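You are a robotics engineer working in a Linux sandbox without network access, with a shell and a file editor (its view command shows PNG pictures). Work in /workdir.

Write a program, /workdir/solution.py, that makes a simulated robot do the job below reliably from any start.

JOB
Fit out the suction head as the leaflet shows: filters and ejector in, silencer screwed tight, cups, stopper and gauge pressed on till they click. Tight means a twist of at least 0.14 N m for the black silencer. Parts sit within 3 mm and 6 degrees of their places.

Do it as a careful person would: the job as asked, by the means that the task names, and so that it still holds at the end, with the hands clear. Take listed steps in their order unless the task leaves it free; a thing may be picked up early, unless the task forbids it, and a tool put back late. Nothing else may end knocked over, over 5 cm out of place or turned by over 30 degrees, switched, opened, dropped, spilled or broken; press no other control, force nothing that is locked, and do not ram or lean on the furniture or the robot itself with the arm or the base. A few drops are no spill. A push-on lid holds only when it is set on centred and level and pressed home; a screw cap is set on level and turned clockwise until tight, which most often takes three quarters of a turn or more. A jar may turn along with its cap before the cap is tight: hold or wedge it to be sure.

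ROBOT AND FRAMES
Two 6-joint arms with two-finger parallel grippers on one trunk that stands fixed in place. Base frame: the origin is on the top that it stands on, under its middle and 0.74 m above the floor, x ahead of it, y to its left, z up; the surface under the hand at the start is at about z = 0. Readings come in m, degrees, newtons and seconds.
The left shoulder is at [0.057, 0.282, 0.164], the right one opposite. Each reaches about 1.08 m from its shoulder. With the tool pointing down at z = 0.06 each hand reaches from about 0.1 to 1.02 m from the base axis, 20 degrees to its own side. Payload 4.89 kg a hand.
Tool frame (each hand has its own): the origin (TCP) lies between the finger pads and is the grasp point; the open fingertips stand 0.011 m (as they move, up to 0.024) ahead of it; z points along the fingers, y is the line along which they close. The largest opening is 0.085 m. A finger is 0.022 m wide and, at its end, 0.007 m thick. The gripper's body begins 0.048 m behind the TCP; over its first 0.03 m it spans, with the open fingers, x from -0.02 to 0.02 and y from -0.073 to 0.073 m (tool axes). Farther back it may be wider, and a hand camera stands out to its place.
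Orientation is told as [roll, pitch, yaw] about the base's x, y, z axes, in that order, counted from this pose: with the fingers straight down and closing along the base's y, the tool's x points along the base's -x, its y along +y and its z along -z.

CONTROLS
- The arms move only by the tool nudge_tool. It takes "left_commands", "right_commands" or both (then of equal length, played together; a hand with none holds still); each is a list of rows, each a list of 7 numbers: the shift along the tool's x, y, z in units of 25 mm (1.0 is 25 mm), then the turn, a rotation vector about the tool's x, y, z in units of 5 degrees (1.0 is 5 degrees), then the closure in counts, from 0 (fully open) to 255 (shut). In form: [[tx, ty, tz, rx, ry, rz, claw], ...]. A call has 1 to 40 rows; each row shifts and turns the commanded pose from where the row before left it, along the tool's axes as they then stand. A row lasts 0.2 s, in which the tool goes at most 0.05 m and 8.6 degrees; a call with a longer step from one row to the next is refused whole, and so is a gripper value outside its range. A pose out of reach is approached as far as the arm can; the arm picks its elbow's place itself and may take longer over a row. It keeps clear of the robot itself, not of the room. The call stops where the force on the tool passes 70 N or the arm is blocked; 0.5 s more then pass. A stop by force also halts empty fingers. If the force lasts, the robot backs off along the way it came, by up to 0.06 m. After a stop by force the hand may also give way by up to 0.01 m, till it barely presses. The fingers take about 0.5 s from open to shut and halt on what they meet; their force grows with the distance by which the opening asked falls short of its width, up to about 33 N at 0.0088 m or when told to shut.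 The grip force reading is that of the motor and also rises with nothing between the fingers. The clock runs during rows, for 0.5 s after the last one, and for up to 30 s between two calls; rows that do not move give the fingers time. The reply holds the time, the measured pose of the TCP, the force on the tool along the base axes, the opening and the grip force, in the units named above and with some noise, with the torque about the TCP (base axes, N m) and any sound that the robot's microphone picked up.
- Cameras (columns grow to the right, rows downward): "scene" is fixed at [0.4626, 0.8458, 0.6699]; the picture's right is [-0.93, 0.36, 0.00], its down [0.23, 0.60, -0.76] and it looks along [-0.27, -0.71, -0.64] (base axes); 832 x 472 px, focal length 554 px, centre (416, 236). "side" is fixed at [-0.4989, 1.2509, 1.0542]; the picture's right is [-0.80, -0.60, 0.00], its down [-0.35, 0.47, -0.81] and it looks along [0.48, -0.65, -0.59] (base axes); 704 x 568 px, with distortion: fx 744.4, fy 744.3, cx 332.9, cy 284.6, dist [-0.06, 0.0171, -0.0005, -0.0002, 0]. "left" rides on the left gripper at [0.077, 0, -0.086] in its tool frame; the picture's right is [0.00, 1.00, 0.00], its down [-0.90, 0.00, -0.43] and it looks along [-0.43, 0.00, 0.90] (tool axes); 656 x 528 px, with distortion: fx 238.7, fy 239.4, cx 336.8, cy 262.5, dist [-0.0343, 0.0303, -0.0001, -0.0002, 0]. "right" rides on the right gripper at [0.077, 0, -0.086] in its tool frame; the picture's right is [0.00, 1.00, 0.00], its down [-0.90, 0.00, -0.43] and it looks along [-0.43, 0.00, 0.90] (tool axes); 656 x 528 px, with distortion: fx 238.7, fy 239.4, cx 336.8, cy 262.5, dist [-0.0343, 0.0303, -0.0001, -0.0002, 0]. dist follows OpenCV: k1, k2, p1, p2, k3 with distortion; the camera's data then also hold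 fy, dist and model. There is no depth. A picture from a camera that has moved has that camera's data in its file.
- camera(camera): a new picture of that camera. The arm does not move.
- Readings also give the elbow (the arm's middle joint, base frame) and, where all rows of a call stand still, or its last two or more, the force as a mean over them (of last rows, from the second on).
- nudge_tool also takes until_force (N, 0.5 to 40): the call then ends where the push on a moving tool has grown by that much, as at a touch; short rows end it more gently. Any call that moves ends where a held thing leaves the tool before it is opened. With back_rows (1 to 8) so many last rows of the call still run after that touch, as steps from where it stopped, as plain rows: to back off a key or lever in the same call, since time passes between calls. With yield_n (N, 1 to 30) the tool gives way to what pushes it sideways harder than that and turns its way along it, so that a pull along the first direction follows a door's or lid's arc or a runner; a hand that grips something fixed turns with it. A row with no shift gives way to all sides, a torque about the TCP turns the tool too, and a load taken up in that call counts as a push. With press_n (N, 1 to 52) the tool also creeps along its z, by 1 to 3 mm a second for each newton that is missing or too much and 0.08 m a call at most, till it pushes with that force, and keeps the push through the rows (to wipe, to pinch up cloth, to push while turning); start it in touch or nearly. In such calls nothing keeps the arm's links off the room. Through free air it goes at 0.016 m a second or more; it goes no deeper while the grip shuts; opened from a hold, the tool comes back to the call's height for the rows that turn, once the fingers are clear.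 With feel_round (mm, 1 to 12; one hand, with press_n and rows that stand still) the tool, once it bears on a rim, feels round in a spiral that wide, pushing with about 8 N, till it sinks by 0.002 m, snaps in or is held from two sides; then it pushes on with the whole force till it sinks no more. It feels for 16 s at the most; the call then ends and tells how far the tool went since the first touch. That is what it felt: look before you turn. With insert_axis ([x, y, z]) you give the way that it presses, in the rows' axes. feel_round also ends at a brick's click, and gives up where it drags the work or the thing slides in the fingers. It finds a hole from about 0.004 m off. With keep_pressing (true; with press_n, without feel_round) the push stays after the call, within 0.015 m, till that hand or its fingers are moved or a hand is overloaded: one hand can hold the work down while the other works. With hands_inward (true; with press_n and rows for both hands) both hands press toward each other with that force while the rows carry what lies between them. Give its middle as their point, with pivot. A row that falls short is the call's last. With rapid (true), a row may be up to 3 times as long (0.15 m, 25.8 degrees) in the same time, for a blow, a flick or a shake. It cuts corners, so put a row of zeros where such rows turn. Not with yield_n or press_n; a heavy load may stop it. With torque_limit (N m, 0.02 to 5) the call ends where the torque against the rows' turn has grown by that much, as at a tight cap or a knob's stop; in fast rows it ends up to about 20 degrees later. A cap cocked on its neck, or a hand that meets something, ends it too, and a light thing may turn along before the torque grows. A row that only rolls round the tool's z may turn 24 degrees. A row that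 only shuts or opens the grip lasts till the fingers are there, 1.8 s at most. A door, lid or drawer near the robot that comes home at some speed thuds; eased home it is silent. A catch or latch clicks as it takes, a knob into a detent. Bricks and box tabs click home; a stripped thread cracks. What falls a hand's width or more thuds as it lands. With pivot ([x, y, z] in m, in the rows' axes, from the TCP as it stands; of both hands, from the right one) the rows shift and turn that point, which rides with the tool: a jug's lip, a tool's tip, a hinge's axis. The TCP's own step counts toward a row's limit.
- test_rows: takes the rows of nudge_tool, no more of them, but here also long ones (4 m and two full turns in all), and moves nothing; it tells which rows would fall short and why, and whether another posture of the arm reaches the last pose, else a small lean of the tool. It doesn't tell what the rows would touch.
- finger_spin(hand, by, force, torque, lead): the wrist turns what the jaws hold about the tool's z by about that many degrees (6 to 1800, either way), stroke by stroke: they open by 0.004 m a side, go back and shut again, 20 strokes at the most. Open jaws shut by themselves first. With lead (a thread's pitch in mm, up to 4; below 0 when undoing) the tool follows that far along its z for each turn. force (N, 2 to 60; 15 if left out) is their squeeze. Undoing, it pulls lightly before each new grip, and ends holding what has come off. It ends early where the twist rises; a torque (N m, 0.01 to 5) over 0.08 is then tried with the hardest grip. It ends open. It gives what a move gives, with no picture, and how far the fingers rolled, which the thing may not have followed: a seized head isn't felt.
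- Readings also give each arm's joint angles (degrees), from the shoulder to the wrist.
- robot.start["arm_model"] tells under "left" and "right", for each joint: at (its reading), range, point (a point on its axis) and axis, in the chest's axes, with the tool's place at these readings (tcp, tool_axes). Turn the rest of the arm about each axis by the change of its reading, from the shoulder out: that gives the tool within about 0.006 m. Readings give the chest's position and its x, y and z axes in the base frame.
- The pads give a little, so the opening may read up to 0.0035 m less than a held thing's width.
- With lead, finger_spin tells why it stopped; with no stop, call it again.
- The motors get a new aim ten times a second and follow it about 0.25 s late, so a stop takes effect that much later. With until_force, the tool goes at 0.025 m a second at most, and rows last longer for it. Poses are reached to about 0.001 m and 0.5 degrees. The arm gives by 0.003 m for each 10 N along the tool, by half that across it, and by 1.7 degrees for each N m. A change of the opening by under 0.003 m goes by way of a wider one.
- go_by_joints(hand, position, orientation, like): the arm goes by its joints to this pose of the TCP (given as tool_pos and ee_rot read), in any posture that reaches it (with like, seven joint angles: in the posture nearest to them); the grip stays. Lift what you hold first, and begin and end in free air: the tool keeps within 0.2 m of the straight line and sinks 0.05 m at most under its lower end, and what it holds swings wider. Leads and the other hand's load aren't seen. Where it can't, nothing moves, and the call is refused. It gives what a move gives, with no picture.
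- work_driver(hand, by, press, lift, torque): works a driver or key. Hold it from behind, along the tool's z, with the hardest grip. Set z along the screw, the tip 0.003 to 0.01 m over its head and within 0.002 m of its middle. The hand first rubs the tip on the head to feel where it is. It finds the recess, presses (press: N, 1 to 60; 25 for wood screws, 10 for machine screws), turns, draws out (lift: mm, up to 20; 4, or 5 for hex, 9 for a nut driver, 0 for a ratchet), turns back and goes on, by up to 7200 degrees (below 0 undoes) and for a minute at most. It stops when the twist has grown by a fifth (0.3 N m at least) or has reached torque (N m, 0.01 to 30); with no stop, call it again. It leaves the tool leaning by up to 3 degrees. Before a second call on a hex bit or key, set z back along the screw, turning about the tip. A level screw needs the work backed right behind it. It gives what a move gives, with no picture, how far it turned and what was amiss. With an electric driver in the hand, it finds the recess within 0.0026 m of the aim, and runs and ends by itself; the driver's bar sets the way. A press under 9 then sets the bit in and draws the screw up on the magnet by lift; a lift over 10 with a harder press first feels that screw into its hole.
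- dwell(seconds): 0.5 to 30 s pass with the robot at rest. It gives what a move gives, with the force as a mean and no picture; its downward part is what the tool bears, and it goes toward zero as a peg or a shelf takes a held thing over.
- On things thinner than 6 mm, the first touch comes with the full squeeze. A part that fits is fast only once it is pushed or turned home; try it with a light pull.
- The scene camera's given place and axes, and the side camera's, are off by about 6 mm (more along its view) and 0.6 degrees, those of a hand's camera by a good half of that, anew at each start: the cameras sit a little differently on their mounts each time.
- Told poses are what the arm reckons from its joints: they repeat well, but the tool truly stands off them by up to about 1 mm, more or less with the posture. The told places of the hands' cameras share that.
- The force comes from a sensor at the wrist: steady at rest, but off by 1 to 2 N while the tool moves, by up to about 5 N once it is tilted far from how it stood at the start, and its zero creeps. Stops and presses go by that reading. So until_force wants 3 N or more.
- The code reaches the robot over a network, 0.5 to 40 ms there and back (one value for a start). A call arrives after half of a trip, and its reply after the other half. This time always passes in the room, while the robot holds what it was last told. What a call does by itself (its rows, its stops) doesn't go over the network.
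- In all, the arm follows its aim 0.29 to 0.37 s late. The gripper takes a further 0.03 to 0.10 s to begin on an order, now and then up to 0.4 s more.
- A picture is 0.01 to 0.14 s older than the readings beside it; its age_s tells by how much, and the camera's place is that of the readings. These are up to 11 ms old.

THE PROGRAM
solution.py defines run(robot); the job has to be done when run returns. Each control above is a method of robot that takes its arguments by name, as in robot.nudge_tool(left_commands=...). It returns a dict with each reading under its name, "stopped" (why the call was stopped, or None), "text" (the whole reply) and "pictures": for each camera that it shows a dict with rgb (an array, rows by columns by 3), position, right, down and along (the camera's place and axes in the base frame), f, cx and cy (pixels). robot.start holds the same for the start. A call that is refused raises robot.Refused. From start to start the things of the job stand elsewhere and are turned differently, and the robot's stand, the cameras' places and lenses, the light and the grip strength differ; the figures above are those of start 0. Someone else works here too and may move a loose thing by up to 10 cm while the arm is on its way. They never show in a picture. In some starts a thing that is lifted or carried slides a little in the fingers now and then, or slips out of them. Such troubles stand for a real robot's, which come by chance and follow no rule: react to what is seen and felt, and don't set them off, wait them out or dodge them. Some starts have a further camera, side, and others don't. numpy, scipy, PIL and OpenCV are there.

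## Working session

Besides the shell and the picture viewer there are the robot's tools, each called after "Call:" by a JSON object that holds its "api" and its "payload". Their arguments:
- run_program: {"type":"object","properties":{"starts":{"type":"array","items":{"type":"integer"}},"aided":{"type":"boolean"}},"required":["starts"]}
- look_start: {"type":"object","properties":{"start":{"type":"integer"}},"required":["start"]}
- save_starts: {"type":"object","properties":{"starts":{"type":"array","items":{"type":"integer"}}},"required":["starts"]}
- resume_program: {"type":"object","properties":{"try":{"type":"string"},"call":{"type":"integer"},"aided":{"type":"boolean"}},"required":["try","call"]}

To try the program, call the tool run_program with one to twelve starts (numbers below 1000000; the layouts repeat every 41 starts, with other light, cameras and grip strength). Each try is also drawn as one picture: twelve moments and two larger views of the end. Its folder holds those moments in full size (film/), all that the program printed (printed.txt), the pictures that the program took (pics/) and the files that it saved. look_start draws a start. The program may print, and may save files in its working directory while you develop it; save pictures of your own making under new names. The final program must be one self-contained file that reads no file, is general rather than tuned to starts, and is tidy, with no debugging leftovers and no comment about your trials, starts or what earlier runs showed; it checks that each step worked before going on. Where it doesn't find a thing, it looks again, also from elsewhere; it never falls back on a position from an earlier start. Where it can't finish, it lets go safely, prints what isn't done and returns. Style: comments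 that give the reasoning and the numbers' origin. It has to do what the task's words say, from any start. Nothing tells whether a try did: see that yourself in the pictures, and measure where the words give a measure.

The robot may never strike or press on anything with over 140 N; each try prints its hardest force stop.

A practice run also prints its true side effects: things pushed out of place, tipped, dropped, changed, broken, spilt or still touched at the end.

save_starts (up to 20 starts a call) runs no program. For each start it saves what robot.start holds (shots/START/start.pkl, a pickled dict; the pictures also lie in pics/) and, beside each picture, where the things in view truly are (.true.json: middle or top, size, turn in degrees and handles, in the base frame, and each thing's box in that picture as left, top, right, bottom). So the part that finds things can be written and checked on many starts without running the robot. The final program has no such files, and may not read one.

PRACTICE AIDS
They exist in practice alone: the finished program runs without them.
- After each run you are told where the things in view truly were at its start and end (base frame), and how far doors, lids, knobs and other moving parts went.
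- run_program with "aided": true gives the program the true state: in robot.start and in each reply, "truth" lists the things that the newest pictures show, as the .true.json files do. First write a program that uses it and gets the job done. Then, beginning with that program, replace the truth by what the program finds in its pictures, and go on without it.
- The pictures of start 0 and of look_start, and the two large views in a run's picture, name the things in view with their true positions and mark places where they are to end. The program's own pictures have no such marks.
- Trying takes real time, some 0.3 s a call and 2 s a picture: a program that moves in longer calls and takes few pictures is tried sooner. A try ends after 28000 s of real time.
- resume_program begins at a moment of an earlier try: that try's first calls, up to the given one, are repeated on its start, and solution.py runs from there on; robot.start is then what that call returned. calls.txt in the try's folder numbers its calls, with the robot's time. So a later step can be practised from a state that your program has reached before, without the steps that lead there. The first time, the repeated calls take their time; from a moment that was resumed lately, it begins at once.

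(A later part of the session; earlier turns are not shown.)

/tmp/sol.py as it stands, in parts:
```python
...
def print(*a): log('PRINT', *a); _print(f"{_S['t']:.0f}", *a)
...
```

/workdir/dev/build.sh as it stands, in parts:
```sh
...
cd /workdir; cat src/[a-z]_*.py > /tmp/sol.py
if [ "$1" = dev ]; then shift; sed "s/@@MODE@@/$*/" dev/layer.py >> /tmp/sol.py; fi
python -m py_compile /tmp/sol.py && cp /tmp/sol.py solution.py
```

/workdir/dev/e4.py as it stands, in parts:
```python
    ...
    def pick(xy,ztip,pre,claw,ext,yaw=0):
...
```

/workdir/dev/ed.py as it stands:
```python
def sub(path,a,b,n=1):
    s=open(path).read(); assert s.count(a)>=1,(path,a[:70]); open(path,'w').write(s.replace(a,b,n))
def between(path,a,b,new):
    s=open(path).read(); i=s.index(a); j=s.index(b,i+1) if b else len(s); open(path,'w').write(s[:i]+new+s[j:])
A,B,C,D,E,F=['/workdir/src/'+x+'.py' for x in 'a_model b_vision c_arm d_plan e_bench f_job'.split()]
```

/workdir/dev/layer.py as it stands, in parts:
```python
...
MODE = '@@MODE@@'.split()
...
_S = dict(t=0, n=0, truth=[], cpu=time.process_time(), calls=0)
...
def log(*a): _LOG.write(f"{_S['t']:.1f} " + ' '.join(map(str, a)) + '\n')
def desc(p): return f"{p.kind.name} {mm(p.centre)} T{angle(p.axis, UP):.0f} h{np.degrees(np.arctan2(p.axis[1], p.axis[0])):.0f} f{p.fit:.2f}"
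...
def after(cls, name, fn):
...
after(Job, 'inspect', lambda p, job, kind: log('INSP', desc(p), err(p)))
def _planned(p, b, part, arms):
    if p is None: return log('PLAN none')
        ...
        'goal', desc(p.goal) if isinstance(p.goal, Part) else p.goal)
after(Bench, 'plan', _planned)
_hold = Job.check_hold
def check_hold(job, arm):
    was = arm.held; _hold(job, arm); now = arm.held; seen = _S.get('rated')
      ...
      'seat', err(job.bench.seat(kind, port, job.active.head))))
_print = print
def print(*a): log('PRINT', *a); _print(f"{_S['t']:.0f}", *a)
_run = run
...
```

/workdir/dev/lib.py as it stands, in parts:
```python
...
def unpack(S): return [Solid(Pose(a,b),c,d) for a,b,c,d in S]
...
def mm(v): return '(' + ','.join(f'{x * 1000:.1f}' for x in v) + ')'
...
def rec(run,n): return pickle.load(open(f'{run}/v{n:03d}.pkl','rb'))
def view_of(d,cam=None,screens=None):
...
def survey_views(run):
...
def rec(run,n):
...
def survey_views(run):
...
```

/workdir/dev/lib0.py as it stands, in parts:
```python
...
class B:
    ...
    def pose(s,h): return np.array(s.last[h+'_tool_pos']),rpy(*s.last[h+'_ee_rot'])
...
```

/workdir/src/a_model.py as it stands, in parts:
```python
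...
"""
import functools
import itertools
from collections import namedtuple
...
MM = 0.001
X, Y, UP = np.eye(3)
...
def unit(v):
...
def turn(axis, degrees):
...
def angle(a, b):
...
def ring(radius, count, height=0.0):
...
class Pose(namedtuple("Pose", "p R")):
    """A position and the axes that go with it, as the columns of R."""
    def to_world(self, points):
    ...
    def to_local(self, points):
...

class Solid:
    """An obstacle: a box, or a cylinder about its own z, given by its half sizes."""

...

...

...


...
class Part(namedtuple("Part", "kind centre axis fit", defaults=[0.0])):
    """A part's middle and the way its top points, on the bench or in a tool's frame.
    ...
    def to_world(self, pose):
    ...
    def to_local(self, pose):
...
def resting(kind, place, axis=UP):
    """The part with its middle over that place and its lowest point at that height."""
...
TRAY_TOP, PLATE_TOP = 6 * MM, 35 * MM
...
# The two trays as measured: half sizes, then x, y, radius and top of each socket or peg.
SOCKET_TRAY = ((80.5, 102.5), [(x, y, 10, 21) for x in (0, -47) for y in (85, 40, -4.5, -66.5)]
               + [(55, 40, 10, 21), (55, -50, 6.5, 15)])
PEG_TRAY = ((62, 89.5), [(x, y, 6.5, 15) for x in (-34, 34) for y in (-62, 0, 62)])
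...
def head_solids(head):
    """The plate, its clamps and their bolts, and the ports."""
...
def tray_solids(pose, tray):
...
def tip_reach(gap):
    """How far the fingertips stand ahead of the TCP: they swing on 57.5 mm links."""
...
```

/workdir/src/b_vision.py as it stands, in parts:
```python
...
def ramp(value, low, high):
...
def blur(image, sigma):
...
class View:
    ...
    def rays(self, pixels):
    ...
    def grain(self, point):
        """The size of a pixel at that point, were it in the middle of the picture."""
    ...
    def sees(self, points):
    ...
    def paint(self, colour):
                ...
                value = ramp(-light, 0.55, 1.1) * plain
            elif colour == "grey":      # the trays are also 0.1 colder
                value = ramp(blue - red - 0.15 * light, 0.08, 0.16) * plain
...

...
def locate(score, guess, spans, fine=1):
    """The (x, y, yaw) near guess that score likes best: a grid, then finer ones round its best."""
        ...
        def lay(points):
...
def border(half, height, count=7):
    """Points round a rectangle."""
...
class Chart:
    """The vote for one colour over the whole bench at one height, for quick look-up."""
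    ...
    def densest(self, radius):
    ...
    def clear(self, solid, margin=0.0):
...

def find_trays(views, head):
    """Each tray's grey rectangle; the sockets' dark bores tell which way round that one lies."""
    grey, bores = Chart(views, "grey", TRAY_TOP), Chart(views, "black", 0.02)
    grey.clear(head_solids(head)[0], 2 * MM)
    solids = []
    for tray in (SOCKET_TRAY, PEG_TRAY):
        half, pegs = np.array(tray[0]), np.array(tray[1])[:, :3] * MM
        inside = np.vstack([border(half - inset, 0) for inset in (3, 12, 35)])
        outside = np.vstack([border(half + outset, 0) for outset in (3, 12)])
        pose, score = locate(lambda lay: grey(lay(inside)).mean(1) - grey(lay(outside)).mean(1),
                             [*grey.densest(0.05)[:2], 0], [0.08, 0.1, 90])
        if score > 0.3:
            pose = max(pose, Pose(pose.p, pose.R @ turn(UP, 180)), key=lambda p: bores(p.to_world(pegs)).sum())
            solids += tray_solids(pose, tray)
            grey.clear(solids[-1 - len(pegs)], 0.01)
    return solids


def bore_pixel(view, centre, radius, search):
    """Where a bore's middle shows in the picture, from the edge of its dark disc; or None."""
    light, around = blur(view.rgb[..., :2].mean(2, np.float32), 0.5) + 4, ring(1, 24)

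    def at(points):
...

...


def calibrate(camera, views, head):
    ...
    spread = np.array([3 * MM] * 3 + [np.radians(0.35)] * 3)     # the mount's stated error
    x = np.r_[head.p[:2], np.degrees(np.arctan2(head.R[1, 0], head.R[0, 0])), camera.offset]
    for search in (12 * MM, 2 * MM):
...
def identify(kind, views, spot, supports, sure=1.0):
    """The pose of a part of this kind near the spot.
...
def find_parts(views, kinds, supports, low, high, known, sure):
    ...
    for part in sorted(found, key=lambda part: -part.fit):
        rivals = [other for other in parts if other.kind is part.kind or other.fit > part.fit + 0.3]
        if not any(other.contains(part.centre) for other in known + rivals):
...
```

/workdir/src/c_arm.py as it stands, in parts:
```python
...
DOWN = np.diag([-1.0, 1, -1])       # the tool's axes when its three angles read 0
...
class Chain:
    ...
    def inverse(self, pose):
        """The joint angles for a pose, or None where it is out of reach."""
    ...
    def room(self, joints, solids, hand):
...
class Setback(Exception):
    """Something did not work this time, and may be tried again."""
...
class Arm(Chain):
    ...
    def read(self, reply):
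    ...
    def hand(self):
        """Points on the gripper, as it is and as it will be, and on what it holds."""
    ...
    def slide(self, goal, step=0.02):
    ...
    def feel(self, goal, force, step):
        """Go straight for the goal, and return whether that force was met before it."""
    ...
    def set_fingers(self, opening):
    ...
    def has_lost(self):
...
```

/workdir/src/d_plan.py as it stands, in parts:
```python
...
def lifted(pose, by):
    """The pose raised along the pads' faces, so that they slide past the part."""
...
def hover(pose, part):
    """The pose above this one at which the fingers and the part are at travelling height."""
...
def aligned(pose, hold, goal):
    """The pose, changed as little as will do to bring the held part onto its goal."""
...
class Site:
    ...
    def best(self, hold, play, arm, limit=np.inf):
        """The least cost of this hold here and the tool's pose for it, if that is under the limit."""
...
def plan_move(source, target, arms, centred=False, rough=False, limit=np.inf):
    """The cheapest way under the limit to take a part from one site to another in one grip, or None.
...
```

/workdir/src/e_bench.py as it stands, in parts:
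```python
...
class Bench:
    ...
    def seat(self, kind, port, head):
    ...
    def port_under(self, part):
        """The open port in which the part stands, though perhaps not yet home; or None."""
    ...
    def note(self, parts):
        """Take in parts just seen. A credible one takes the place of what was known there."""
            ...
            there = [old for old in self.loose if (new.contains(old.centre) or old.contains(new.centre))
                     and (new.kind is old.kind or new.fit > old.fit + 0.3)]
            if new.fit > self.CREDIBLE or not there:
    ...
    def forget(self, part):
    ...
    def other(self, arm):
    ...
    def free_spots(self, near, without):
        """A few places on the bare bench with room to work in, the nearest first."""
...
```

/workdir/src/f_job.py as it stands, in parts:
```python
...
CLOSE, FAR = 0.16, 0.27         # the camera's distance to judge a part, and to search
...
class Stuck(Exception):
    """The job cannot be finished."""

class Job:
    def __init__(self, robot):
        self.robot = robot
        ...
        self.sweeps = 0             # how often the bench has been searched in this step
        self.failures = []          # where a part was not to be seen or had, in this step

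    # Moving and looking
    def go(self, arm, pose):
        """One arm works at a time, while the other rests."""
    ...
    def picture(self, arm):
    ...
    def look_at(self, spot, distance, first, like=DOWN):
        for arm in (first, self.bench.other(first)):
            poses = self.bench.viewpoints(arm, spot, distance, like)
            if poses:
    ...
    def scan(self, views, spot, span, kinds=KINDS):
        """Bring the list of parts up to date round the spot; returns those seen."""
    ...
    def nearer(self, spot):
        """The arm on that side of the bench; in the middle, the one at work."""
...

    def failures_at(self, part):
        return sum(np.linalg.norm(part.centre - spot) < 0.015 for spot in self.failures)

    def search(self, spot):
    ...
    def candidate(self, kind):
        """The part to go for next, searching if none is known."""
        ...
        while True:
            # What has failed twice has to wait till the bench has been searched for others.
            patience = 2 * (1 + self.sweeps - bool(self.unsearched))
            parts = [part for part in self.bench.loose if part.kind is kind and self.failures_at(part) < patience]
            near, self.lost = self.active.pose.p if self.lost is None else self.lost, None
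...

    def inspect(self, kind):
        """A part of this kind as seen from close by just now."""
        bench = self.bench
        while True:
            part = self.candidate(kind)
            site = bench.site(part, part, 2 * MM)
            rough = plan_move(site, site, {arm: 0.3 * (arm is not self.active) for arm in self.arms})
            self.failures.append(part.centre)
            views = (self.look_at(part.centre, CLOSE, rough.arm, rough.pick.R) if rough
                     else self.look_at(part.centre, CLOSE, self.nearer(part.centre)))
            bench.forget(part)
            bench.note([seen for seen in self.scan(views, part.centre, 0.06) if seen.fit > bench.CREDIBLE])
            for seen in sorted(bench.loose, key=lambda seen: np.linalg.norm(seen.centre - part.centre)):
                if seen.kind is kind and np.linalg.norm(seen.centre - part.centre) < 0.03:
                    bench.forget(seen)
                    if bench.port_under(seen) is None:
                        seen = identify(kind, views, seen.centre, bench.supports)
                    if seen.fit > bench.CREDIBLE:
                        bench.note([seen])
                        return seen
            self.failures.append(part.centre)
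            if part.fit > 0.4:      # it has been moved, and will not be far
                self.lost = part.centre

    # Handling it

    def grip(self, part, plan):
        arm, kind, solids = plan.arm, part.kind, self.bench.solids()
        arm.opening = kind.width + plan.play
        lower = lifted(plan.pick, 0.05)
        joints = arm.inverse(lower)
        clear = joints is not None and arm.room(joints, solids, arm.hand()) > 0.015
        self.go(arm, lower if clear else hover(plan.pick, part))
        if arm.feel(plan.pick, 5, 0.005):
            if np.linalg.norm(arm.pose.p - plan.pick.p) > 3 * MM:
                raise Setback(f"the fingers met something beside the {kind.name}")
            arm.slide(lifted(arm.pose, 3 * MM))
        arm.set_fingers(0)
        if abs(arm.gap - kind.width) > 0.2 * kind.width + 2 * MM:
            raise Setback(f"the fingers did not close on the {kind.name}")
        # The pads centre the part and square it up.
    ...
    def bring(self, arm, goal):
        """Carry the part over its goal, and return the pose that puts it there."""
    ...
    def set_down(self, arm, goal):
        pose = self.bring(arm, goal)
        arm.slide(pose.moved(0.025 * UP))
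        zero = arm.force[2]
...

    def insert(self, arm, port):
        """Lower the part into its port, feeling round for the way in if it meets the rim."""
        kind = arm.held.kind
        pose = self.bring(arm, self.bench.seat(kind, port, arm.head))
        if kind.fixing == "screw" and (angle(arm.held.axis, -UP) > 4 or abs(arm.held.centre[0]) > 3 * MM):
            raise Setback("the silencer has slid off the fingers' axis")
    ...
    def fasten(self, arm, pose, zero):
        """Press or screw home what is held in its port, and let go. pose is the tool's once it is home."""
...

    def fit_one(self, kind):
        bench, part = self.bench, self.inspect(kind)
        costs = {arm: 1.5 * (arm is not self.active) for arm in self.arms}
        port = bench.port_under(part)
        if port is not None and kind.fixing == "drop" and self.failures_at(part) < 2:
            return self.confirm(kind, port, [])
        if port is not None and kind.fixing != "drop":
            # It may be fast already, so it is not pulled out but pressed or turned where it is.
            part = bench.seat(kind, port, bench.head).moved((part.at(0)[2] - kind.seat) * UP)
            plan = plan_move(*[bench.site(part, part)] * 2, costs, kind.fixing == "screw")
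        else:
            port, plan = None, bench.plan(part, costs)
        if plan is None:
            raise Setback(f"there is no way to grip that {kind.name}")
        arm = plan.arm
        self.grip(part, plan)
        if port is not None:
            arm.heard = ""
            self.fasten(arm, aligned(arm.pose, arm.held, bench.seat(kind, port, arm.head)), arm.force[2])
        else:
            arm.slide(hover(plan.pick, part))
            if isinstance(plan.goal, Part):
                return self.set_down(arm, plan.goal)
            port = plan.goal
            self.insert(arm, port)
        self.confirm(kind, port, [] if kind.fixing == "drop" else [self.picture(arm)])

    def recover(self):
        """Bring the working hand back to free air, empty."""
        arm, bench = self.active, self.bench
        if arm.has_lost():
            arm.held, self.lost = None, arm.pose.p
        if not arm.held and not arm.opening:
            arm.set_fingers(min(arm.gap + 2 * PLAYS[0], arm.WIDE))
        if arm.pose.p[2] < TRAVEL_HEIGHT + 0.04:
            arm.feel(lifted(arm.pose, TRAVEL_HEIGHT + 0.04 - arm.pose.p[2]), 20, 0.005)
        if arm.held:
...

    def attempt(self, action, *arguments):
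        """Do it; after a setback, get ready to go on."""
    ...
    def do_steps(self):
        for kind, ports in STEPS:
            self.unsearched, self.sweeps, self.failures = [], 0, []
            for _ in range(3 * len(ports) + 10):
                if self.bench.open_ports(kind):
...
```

View /tmp/a.png

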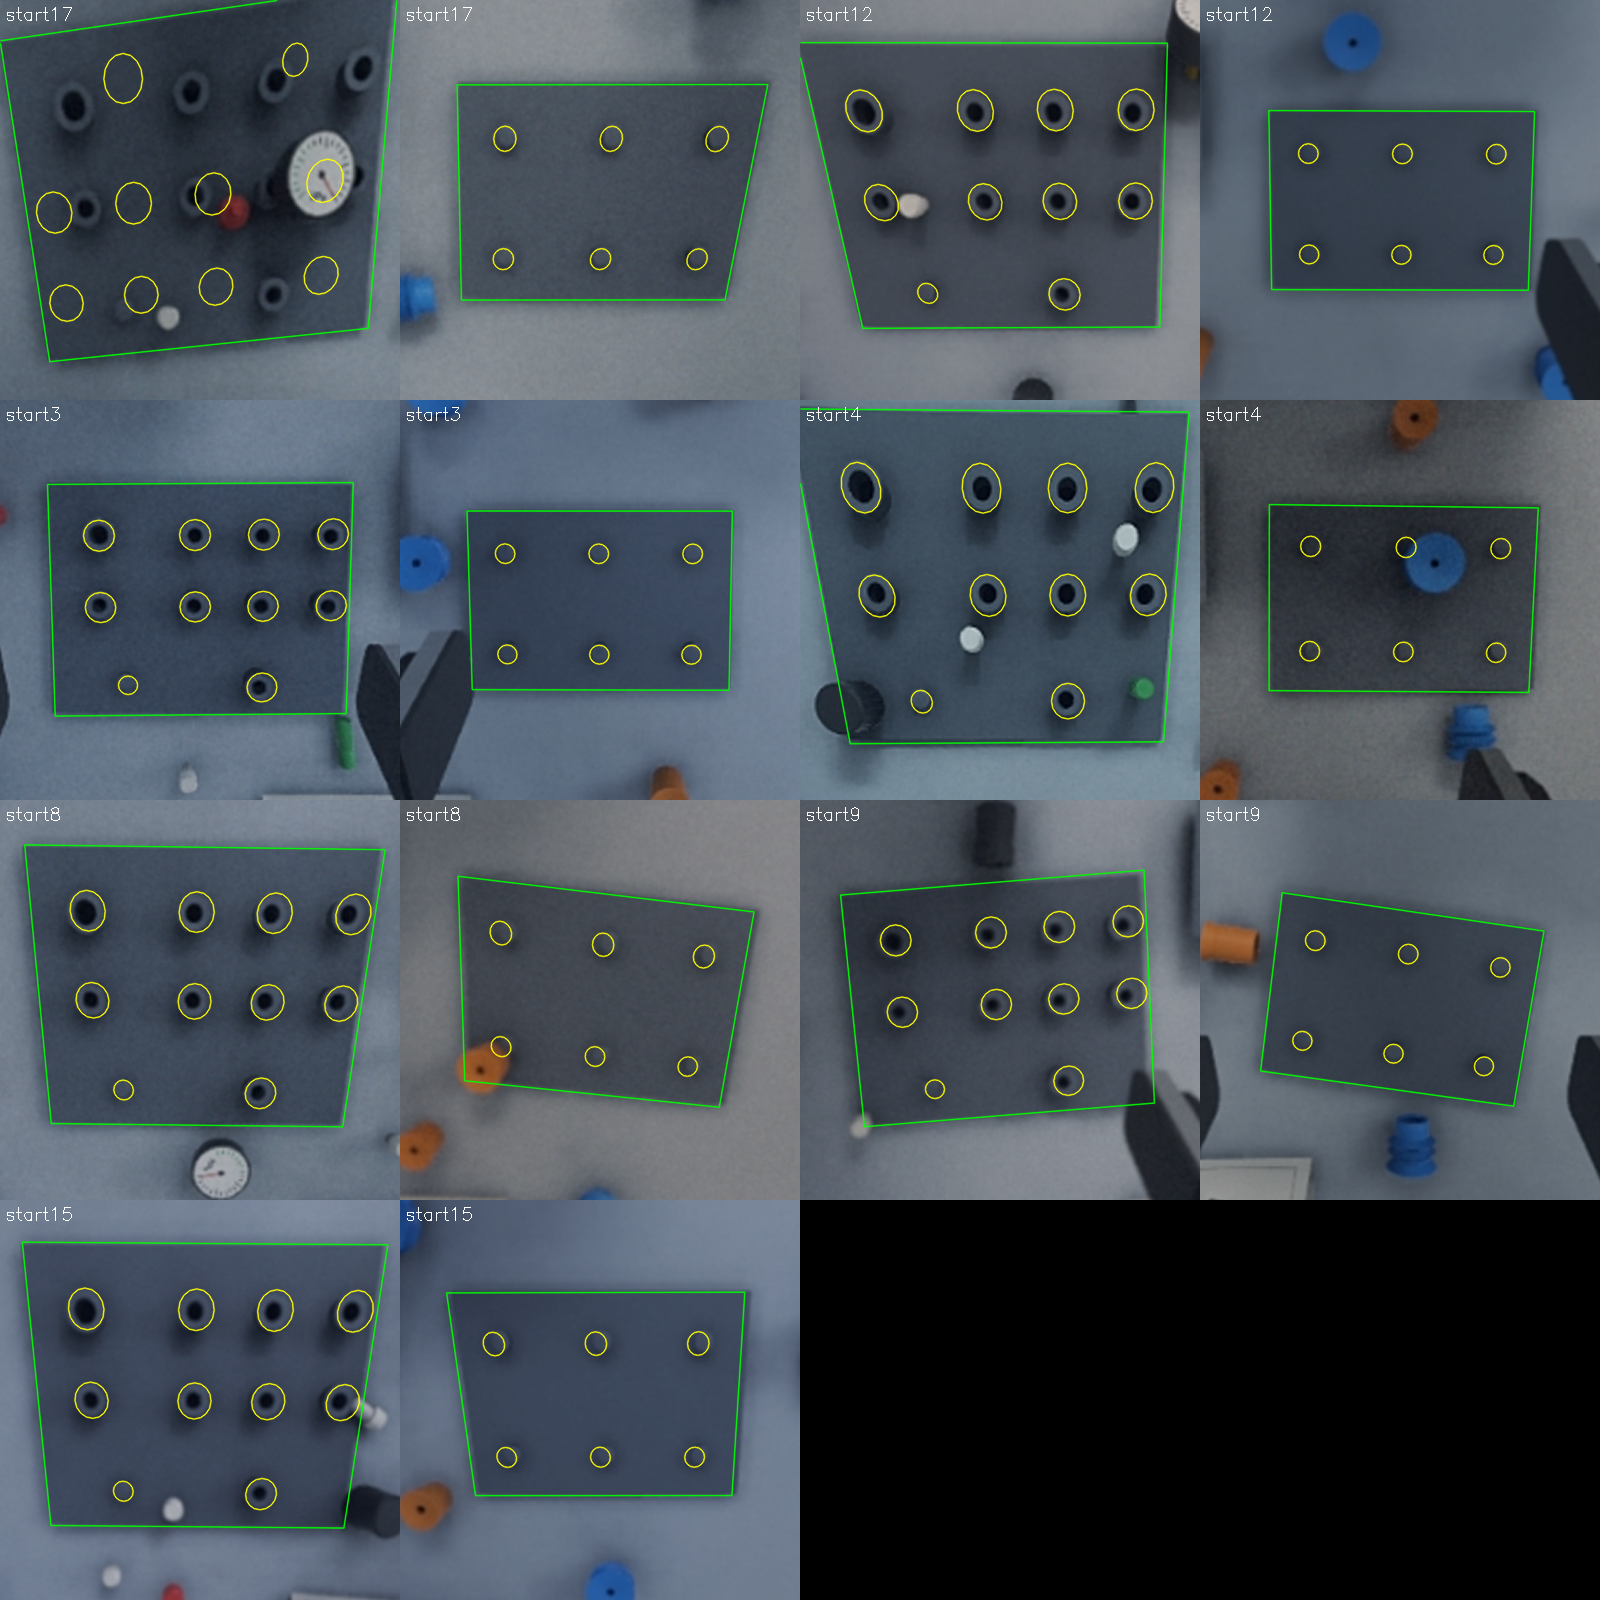

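```bash
cd /workdir && export OMP_NUM_THREADS=1 && cat > /tmp/t.py <<'EOF'
exec(open('dev/lib.py').read())
for run in ('runs/013_start8','runs/013_start3','runs/013_start15'):
    S,V,T=survey_views(run); sup=unpack(S['sup']); tray=[s for s in sup if not s.is_round and s.pose.p[2]<0.004][0]
    for n in range(24,70):
        d=rec(run,n)
        if not d['held']: V.append(view_of(d))
    fr=Pose(tray.pose.p*[1,1,0],tray.pose.R); out=[]
    for x,y,r,top in SOCKET_TRAY[1][:9]:
        c=fr.to_world(np.array([x,y,19])*MM); A=np.zeros((3,3)); b=np.zeros(3); n=0
        for v in V:
            if v.grain(c)>1.3*MM or v.sees(c[None])[0]<1 or unit(c-v.pose.p)[2]>-0.7: continue
            px=bore_pixel(v,c,4.6*MM,4*MM)
            if px is None: continue
            ray=v.rays(px[None])[0]; P=np.eye(3)-np.outer(ray,ray); A+=P; b+=P@v.pose.p; n+=1
        if n>2: out.append(f"{(x,y)}:{mm(fr.to_local(np.linalg.solve(A,b)))} n{n}")
    print(run,*out,sep='\n   ')
EOF
python /tmp/t.py
```

```text
runs/013_start8
   (0, 85):(-0.5,82.2,21.7) n11
   (0, 40):(-0.1,38.4,21.4) n4
   (0, -4.5):(0.5,-5.3,22.6) n3
   (0, -66.5):(0.7,-67.8,21.2) n6
   (-47, 85):(-46.8,82.0,21.6) n9
   (-47, -66.5):(-45.1,-68.2,19.7) n3
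   (55, 40):(55.1,38.6,21.4) n9
runs/013_start3
   (0, 85):(1.0,82.4,21.1) n7
   (-47, 85):(-45.1,83.0,21.0) n11
   (-47, 40):(-45.7,39.1,21.0) n6
runs/013_start15
   (0, 85):(-1.1,82.6,21.2) n11
   (-47, 85):(-47.1,82.6,21.0) n17
   (-47, 40):(-46.5,38.5,21.0) n6
   (-47, -4.5):(-46.1,-5.4,20.9) n3
   (55, 40):(54.7,39.5,20.9) n4
```

```bash
cd /workdir && export OMP_NUM_THREADS=1 && python - <<'EOF'
exec(open('dev/ed.py').read())
sub(A,'''for x in (0, -47) for y in (85, 40, -4.5, -66.5)]
               + [(55, 40, 10, 21), (55, -50, 6.5, 15)])''','''for x in (0, -46.5) for y in (82.5, 38.5, -5.5, -68)]
               + [(55, 39, 10, 21), (55, -50, 6.5, 15)])''')
sub(B,'''            elif colour == "grey":''','''            elif colour == "bore":      # darker than all round it, even in deep shade
                value = ramp(blur(light, 5) - light, 0.05, 0.35) * plain
            elif colour == "grey":''')
between(B,'def find_trays(','def bore_pixel','''def find_trays(views, head):
    """Each tray's grey rectangle. Shadows blur that, so the sockets are placed by their bores."""
    grey, bores = Chart(views, "grey", TRAY_TOP), Chart(views, "bore", 0.021)
    grey.clear(head_solids(head)[0], 2 * MM)
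    solids = []
    for tray in (SOCKET_TRAY, PEG_TRAY):
        half, pegs = np.array(tray[0]), np.array(tray[1])[:, :3] * MM
        inside = np.vstack([border(half - inset, 0) for inset in (3, 12, 35)])
        outside = np.vstack([border(half + outset, 0) for outset in (3, 12)])
        pose, score = locate(lambda lay: grey(lay(inside)).mean(1) - grey(lay(outside)).mean(1),
                             [*grey.densest(0.05)[:2], 0], [0.08, 0.1, 90])
        if score > 0.3:
            if tray is SOCKET_TRAY:
                spots = (pegs[:, None] + ring(2 * MM, 4)).reshape(-1, 3)
                pose = max((locate(lambda lay: bores(lay(spots)).mean(1), [*pose.p[:2], yaw_of(pose) + flip],
                                   [0.03, 0.03, 10], fine=3) for flip in (0, 180)), key=lambda pair: pair[1])[0]
            solids += tray_solids(pose, tray)
            grey.clear(solids[-1 - len(pegs)], 0.01)
    return solids


''')
sub(A,'''class Solid:''','''def yaw_of(pose):
    return np.degrees(np.arctan2(pose.R[1, 0], pose.R[0, 0]))


class Solid:''')
sub(B,'np.degrees(np.arctan2(head.R[1, 0], head.R[0, 0]))','yaw_of(head)')
EOF
SOCK=1 python dev/t_tray.py redo runs/013_start{17,12,3,4,8,9,15} runs/012_start{0,6,3,9}
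```

```text
runs/013_start17 (375.5,-338.2,-2.0) 5.6 2.1s
runs/013_start12 (354.2,-230.7,-2.0) -0.1 2.1s
runs/013_start3 (355.8,-283.7,-2.0) -0.2 2.1s
runs/013_start4 (305.7,-184.0,-2.0) 0.4 2.0s
runs/013_start8 (354.0,-133.0,-2.0) -0.4 2.0s
runs/013_start9 (328.2,-270.0,-2.0) 3.5 2.0s
runs/013_start15 (353.0,-134.2,-2.0) -0.4 2.0s
runs/012_start0 (371.0,-226.5,-2.0) -5.6 2.0s
runs/012_start6 (261.0,-181.2,-2.0) 2.5 1.9sTraceback (most recent call last):
  File "/workdir/dev/t_tray.py", line 5, in <module>
    S,V,T=survey_views(run); sup=unpack(S['sup']); head=Pose(*S['head'])
          ~~~~~~~~~~~~^^^^^
  File "<string>", line 60, in survey_views
  File "<string>", line 16, in survey_views
FileNotFoundError: [Errno 2] No such file or directory: 'runs/012_start3/survey.pkl'
```

View /tmp/a.png

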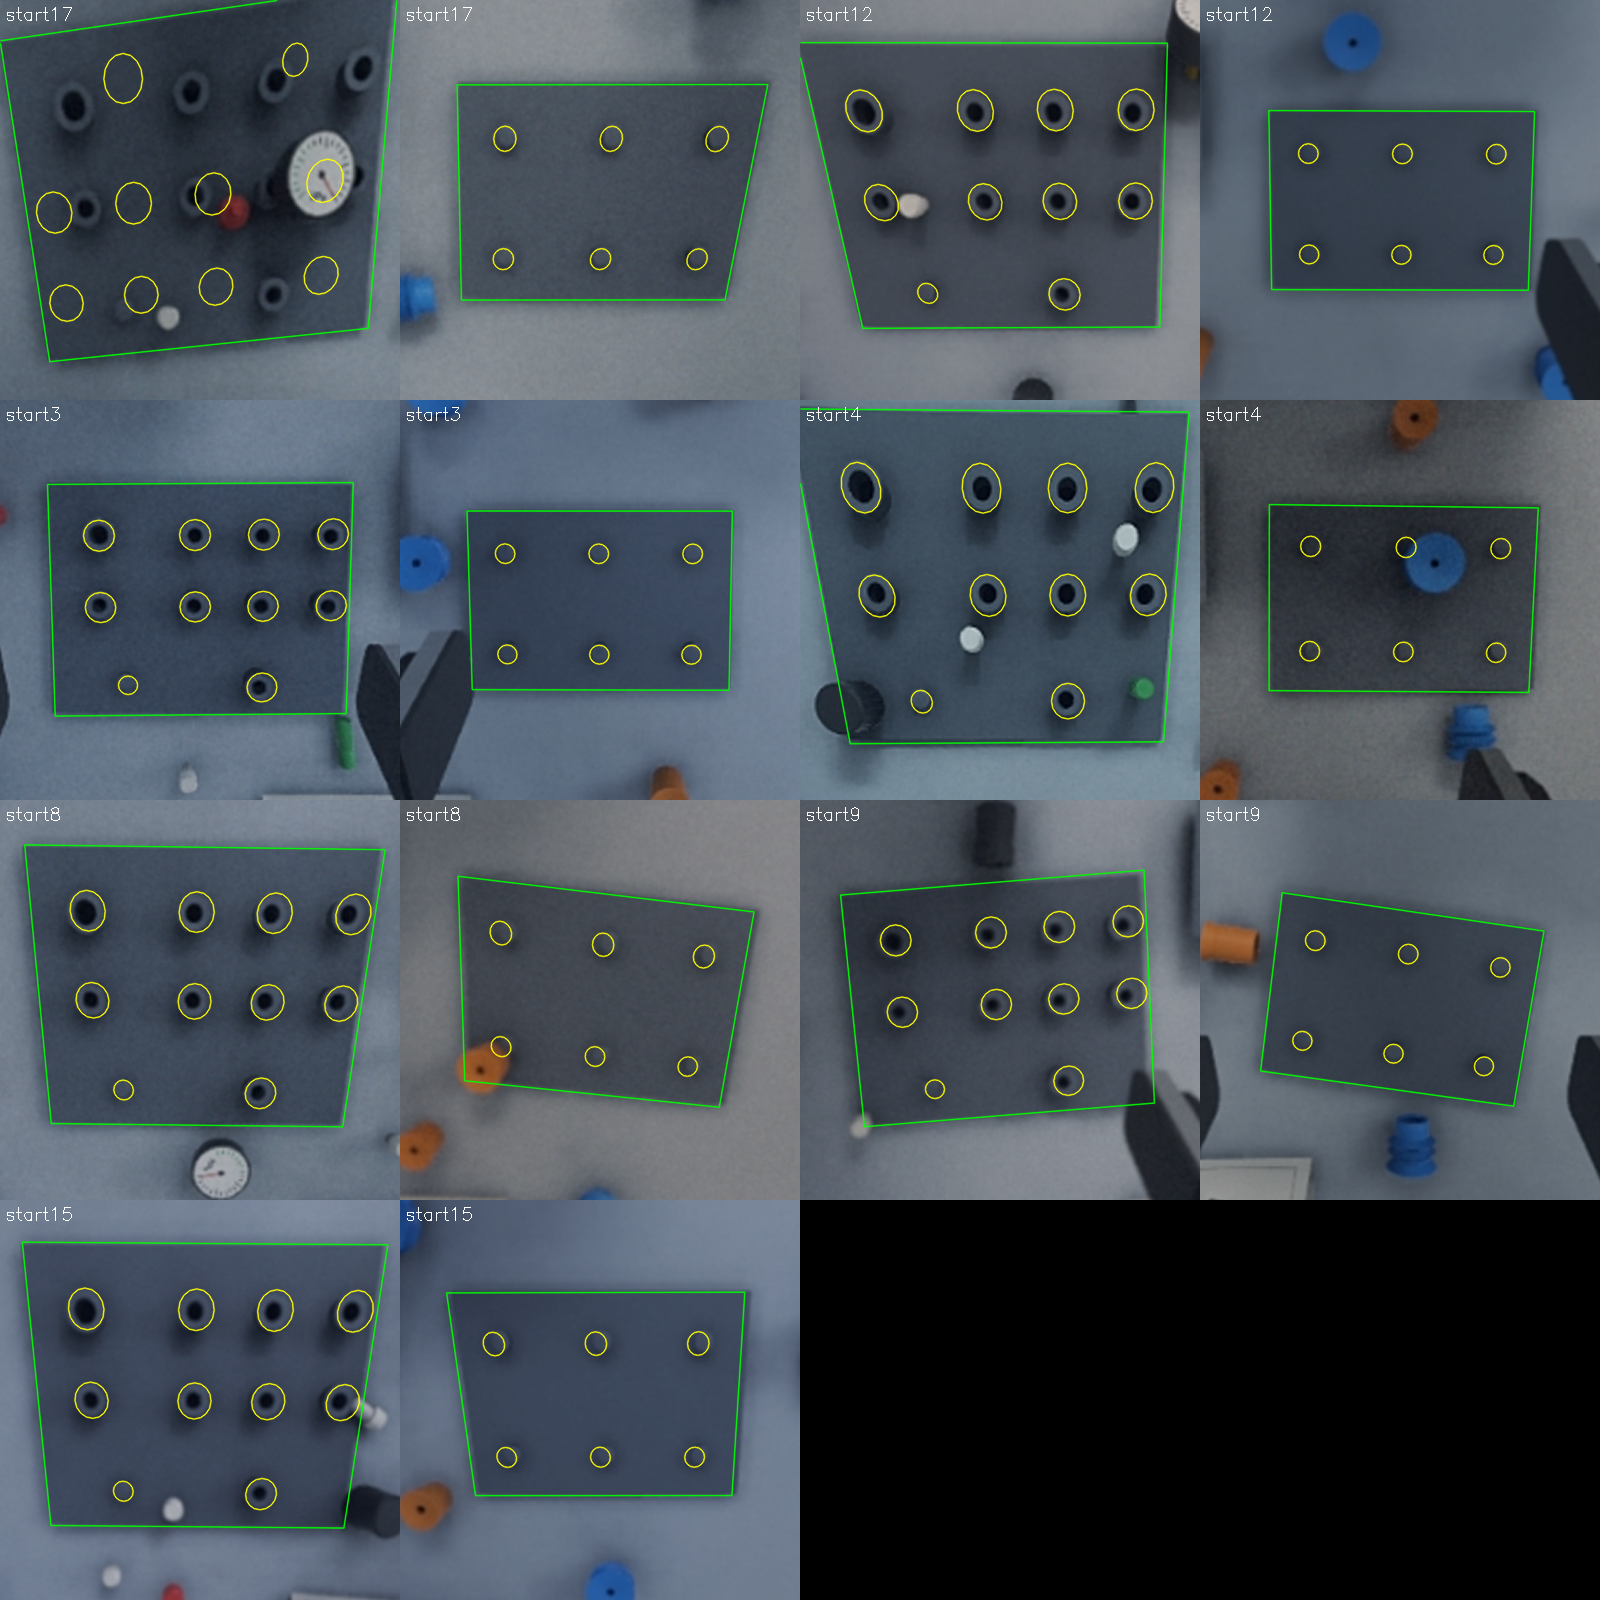

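```bash
cd /workdir && export OMP_NUM_THREADS=1 && python - <<'EOF'
exec(open('dev/ed.py').read())
sub(A,'import functools\n','import contextlib\nimport functools\n')
sub(F,'''        self.failures = []          # where a part was not to be seen or had, in this step
''','''        self.unseen = []            # where a close look did not show the part, in this step
        self.tried = []             # where a part was seen but not yet lifted, in this step
''')
sub(F,'''class Job:
''','''def count_at(spots, part):
    return sum(np.linalg.norm(part.centre - spot) < 0.015 for spot in spots)


def persist(action, *arguments):
    """For an action that plans and goes: where a pose is refused, the next plan avoids it."""
    for _ in range(7):
        with contextlib.suppress(Refusal):
            return action(*arguments)
    return action(*arguments)


class Job:
''')
sub(F,'''        for arm in (first, self.bench.other(first)):
            poses = self.bench.viewpoints''','''        for arm in 3 * [first] + 2 * [self.bench.other(first)]:
            poses = self.bench.viewpoints''')
sub(F,'''    def failures_at(self, part):
        return sum(np.linalg.norm(part.centre - spot) < 0.015 for spot in self.failures)
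''','''    def failures_at(self, part):
        return 2 * count_at(self.unseen, part) + count_at(self.tried, part)
''')
sub(F,'''            # What has failed twice has to wait till the bench has been searched for others.
            patience = 2 * (1 + self.sweeps - bool(self.unsearched))
''','''            # What keeps failing has to wait till the bench has been searched for others.
            patience = 4 * (1 + self.sweeps - bool(self.unsearched))
''')
between(F,'    def inspect(self, kind):','    def check_hold','''    def inspect(self, kind):
        """A part of this kind as seen from close by just now."""
        bench = self.bench
        while True:
            part = self.candidate(kind)
            site, looks = bench.site(part, part, 2 * MM), count_at(self.unseen, part)
            rough = plan_move(site, site, {arm: 0.3 * (arm is not self.active) for arm in self.arms})
            arm, like = (rough.arm, rough.pick.R) if rough else (self.nearer(part.centre), DOWN)
            self.unseen.append(part.centre)
            # Each further look at the same place is from another side.
            views = self.look_at(part.centre, CLOSE, arm, turn(UP, 100 * self.failures_at(part) - 200) @ like)
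            bench.forget(part)
            bench.note([seen for seen in self.scan(views, part.centre, 0.06) if seen.fit > bench.CREDIBLE])
            for seen in sorted(bench.loose, key=lambda seen: np.linalg.norm(seen.centre - part.centre)):
                if seen.kind is kind and np.linalg.norm(seen.centre - part.centre) < 0.03:
                    bench.forget(seen)
                    if bench.port_under(seen) is None:
                        seen = identify(kind, views, seen.centre, bench.supports)
                    if seen.fit > bench.CREDIBLE:
                        bench.note([seen])
                    # From close by a part fits by 0.38 or more, and a piece of another kind by up to 0.3.
                    if seen.fit > max(bench.CREDIBLE, 0.36 - 0.04 * looks):
                        self.unseen.pop()
                        return seen
            if part.fit > 0.4:      # it has been moved, and will not be far
                self.lost = part.centre

    # Handling it

    def approach(self, part):
        """Plan what to do with the part, and bring the fingers over it."""
        costs = {arm: 1.5 * (arm is not self.active) for arm in self.arms}
        plan = self.bench.plan(part, costs, count_at(self.tried, part) > 2)
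        if plan is None:
            raise Setback(f"there is no way to get at that {part.kind.name}")
        arm, lower = plan.arm, lifted(plan.pick, 0.05)
        arm.opening = SHUT if plan.aim == "shove" else part.kind.width + plan.play
        joints = arm.inverse(lower)
        clear = joints is not None and arm.room(joints, self.bench.solids(), arm.hand()) > 0.015
        self.go(arm, lower if clear else hover(plan.pick, part))
        return plan

    def descend(self, arm, pose):
        """Feel down to the pose. Should the part not be had from there, the next try differs."""
        arm.refused.append(pose)
        touched = arm.feel(pose, 5, 0.005)
        if np.linalg.norm(arm.pose.p - pose.p) > 3 * MM:
            raise Setback("the fingers could not get down to the part")
        return touched

    def shove(self, part, plan):
        arm = plan.arm
        self.descend(arm, plan.pick)
        arm.feel(plan.goal, 10, 0.003)
        self.bench.forget(part)
        self.lost = part.centre + arm.pose.p - plan.pick.p
        arm.slide(hover(arm.pose, part))

    def grip(self, part, plan):
        arm, kind = plan.arm, part.kind
        if self.descend(arm, plan.pick):
            arm.slide(lifted(arm.pose, 3 * MM))
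        arm.set_fingers(0)
        if abs(arm.gap - kind.width) > 0.2 * kind.width + 2 * MM:
            raise Setback(f"the fingers did not close on the {kind.name}")
        # The pads centre the part and square it up.
        seen = part.to_local(arm.pose)
        arm.held = Part(kind, seen.centre * [1, 0, 1], unit(seen.axis * [1, 0, 1]))
        arm.refused.pop()
        self.bench.forget(part)

''')
sub(F,'''        pose = self.bring(arm, goal)
''','''        pose = persist(self.bring, arm, goal)
''')
sub(F,'''        pose = self.bring(arm, self.bench.seat(kind, port, arm.head))
''','''        pose = persist(self.bring, arm, self.bench.seat(kind, port, arm.head))
''')
sub(F,'''    def insert(self, arm, port):''','''    def put_aside(self, arm):
        """Set the held part down in the open: standing if possible, else lying, else as it is held."""
        bench = self.bench
        spots = list(bench.free_spots(arm.pose.p * [1, 1, 0], None))
        for axis, spot in itertools.product([UP, X, Y, -X, -Y, arm.pose.R @ arm.held.axis], spots):
            goal = resting(arm.held.kind, spot, axis)
            if bench.site(goal, None, 2.5 * MM).best(arm.held, PLAYS[1], arm)[1]:
                return self.set_down(arm, goal)
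        raise Setback(f"there is no place for the {arm.held.kind.name}")

    def insert(self, arm, port):''')
between(F,'    def fit_one(self, kind):','    def attempt(','''    def fit_one(self, kind):
        """Fit a part of this kind, or bring one a step nearer to that."""
        part = self.inspect(kind)
        port = self.bench.port_under(part)
        self.tried.append(part.centre)
        if port is not None and kind.fixing == "drop" and count_at(self.tried, part) < 2:
            return self.confirm(kind, port, [])
        plan = persist(self.approach, part)
        arm = plan.arm
        if plan.aim == "shove":
            return self.shove(part, plan)
        self.grip(part, plan)
        if plan.aim == "fasten":
            arm.heard = ""
            self.fasten(arm, aligned(arm.pose, arm.held, self.bench.seat(kind, port, arm.head)), arm.force[2])
        else:
            arm.slide(hover(plan.pick, part))
            self.tried = [spot for spot in self.tried if not count_at([spot], part)]
            if plan.aim != "fit":
                return self.set_down(arm, plan.goal) if plan.aim == "turn" else self.put_aside(arm)
            self.insert(arm, plan.goal)
        self.confirm(kind, plan.goal, [] if kind.fixing == "drop" else [self.picture(arm)])

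    def recover(self):
        """Bring the working hand back to free air, empty."""
        arm = self.active
        if arm.has_lost():
            arm.held, self.lost = None, arm.pose.p
        if not arm.held and not arm.opening:
            arm.set_fingers(min(arm.gap + PLAYS[1 if arm.gap > 5 * MM else 0], arm.WIDE))
        if arm.pose.p[2] < arm.free_height - 2 * MM:
            arm.feel(lifted(arm.pose, arm.free_height - arm.pose.p[2]), 20, 0.005)
        if arm.held:
            self.put_aside(arm)

''')
sub(F,'''            self.unsearched, self.sweeps, self.failures = [], 0, []
''','''            self.unsearched, self.sweeps, self.unseen, self.tried = [], 0, [], []
            for arm in self.arms:
                arm.refused = []
''')
# rivals and the ring outside the outline
sub(B,'other.fit > part.fit + 0.3]','other.fit > part.fit + 0.15]')
sub(E,'new.fit > old.fit + 0.3)]','new.fit > old.fit + 0.15)]')
s=open('dev/layer.py').read()
a=s.index('def _planned'); b=s.index("after(Bench, 'plan'")
s=s[:a]+'''def _planned(p, b, part, arms, stubborn):
    if p is None: return log('PLAN none')
    if p.aim == 'shove': return log(f"PLAN {p.arm.name} SHOVE c{p.cost:.1f} tip{mm(p.pick.to_world([0, 0, tip_reach(SHUT)]))} by{mm(p.goal.p - p.pick.p)} tilt{angle(p.pick.R[:, 2], -UP):.0f}")
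    log(f"PLAN {p.arm.name} {p.aim} cost{p.cost:.1f} lean{np.degrees(np.arctan2(p.hold.axis[0], -p.hold.axis[2])):.0f} hold{mm(p.hold.centre)} play{p.play * 1000:.0f} tilt{angle(p.pick.R[:, 2], -UP):.0f}",
        'goal', desc(p.goal) if isinstance(p.goal, Part) else p.goal)
'''+s[b:]
s=s.replace("_print = print\n","""def _limit(_, job, *a):
    if _S['t'] > 1900 and 'nolimit' not in MODE and not _S.get('over'): _S['over'] = 1; raise Stuck('dev time limit')
after(Job, 'search', _limit); after(Job, 'candidate', _limit)
_print = print
""")
open('dev/layer.py','w').write(s)
EOF
cat dev/t_close.py
```

```text
"identify every true part near the aim of each pair of close pictures"
exec(open('dev/lib.py').read())
def pairs(run):
    n=10
    while os.path.exists(f'{run}/v{n+1:03d}.pkl'):
        d=rec(run,n)
        if 'look_at' in d['stack'] and 'survey' not in d['stack']:
            e=rec(run,n+1)
            if 'look_at' in e['stack'] and e['arm']==d['arm']: yield n,d,e; n+=1
        n+=1
if __name__=='__main__':
  E={}
  for run in sys.argv[1:]:
    done=set()
    for n,d,e in pairs(run):
        V=None
        for t in d['truth']:
            c=np.array(t['centre']); key=(t['name'],tuple(np.round(c*300)),tuple(np.round(d['tool'][0]*30)))
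            if t['name'] not in NAME or key in done or not any(u['centre']==t['centre'] for u in e['truth']): continue
            if max(np.linalg.norm(c-x['pic']['position']) for x in (d,e))>0.21: continue
            V=V or [view_of(d),view_of(e)]
            if min(v.sees(c+ring(0.012,4)).min() for v in V)<1: continue
            done.add(key); k=NAME[t['name']]; t0=time.time(); p=identify(k,V,c+[0.002,-0.002,0.003],unpack(d['sup'])); er=(p.centre-c)*1000; dT=angle(p.axis,UP)-t['tilt']
            if np.linalg.norm(er)>2.2 or abs(dT)>6 or p.fit<0.35: print(run[5:],n,desc(p),mm(er/1000),'T',t['tilt'],f'{time.time()-t0:.1f}s')
            else: E.setdefault(k.name,[]).append([*er,dT,p.fit])
  for k,v in E.items(): print(k,len(v),np.round(np.mean(v,0),2),np.round(np.std(v,0),2),'minfit',round(min(x[4] for x in v),2))
```

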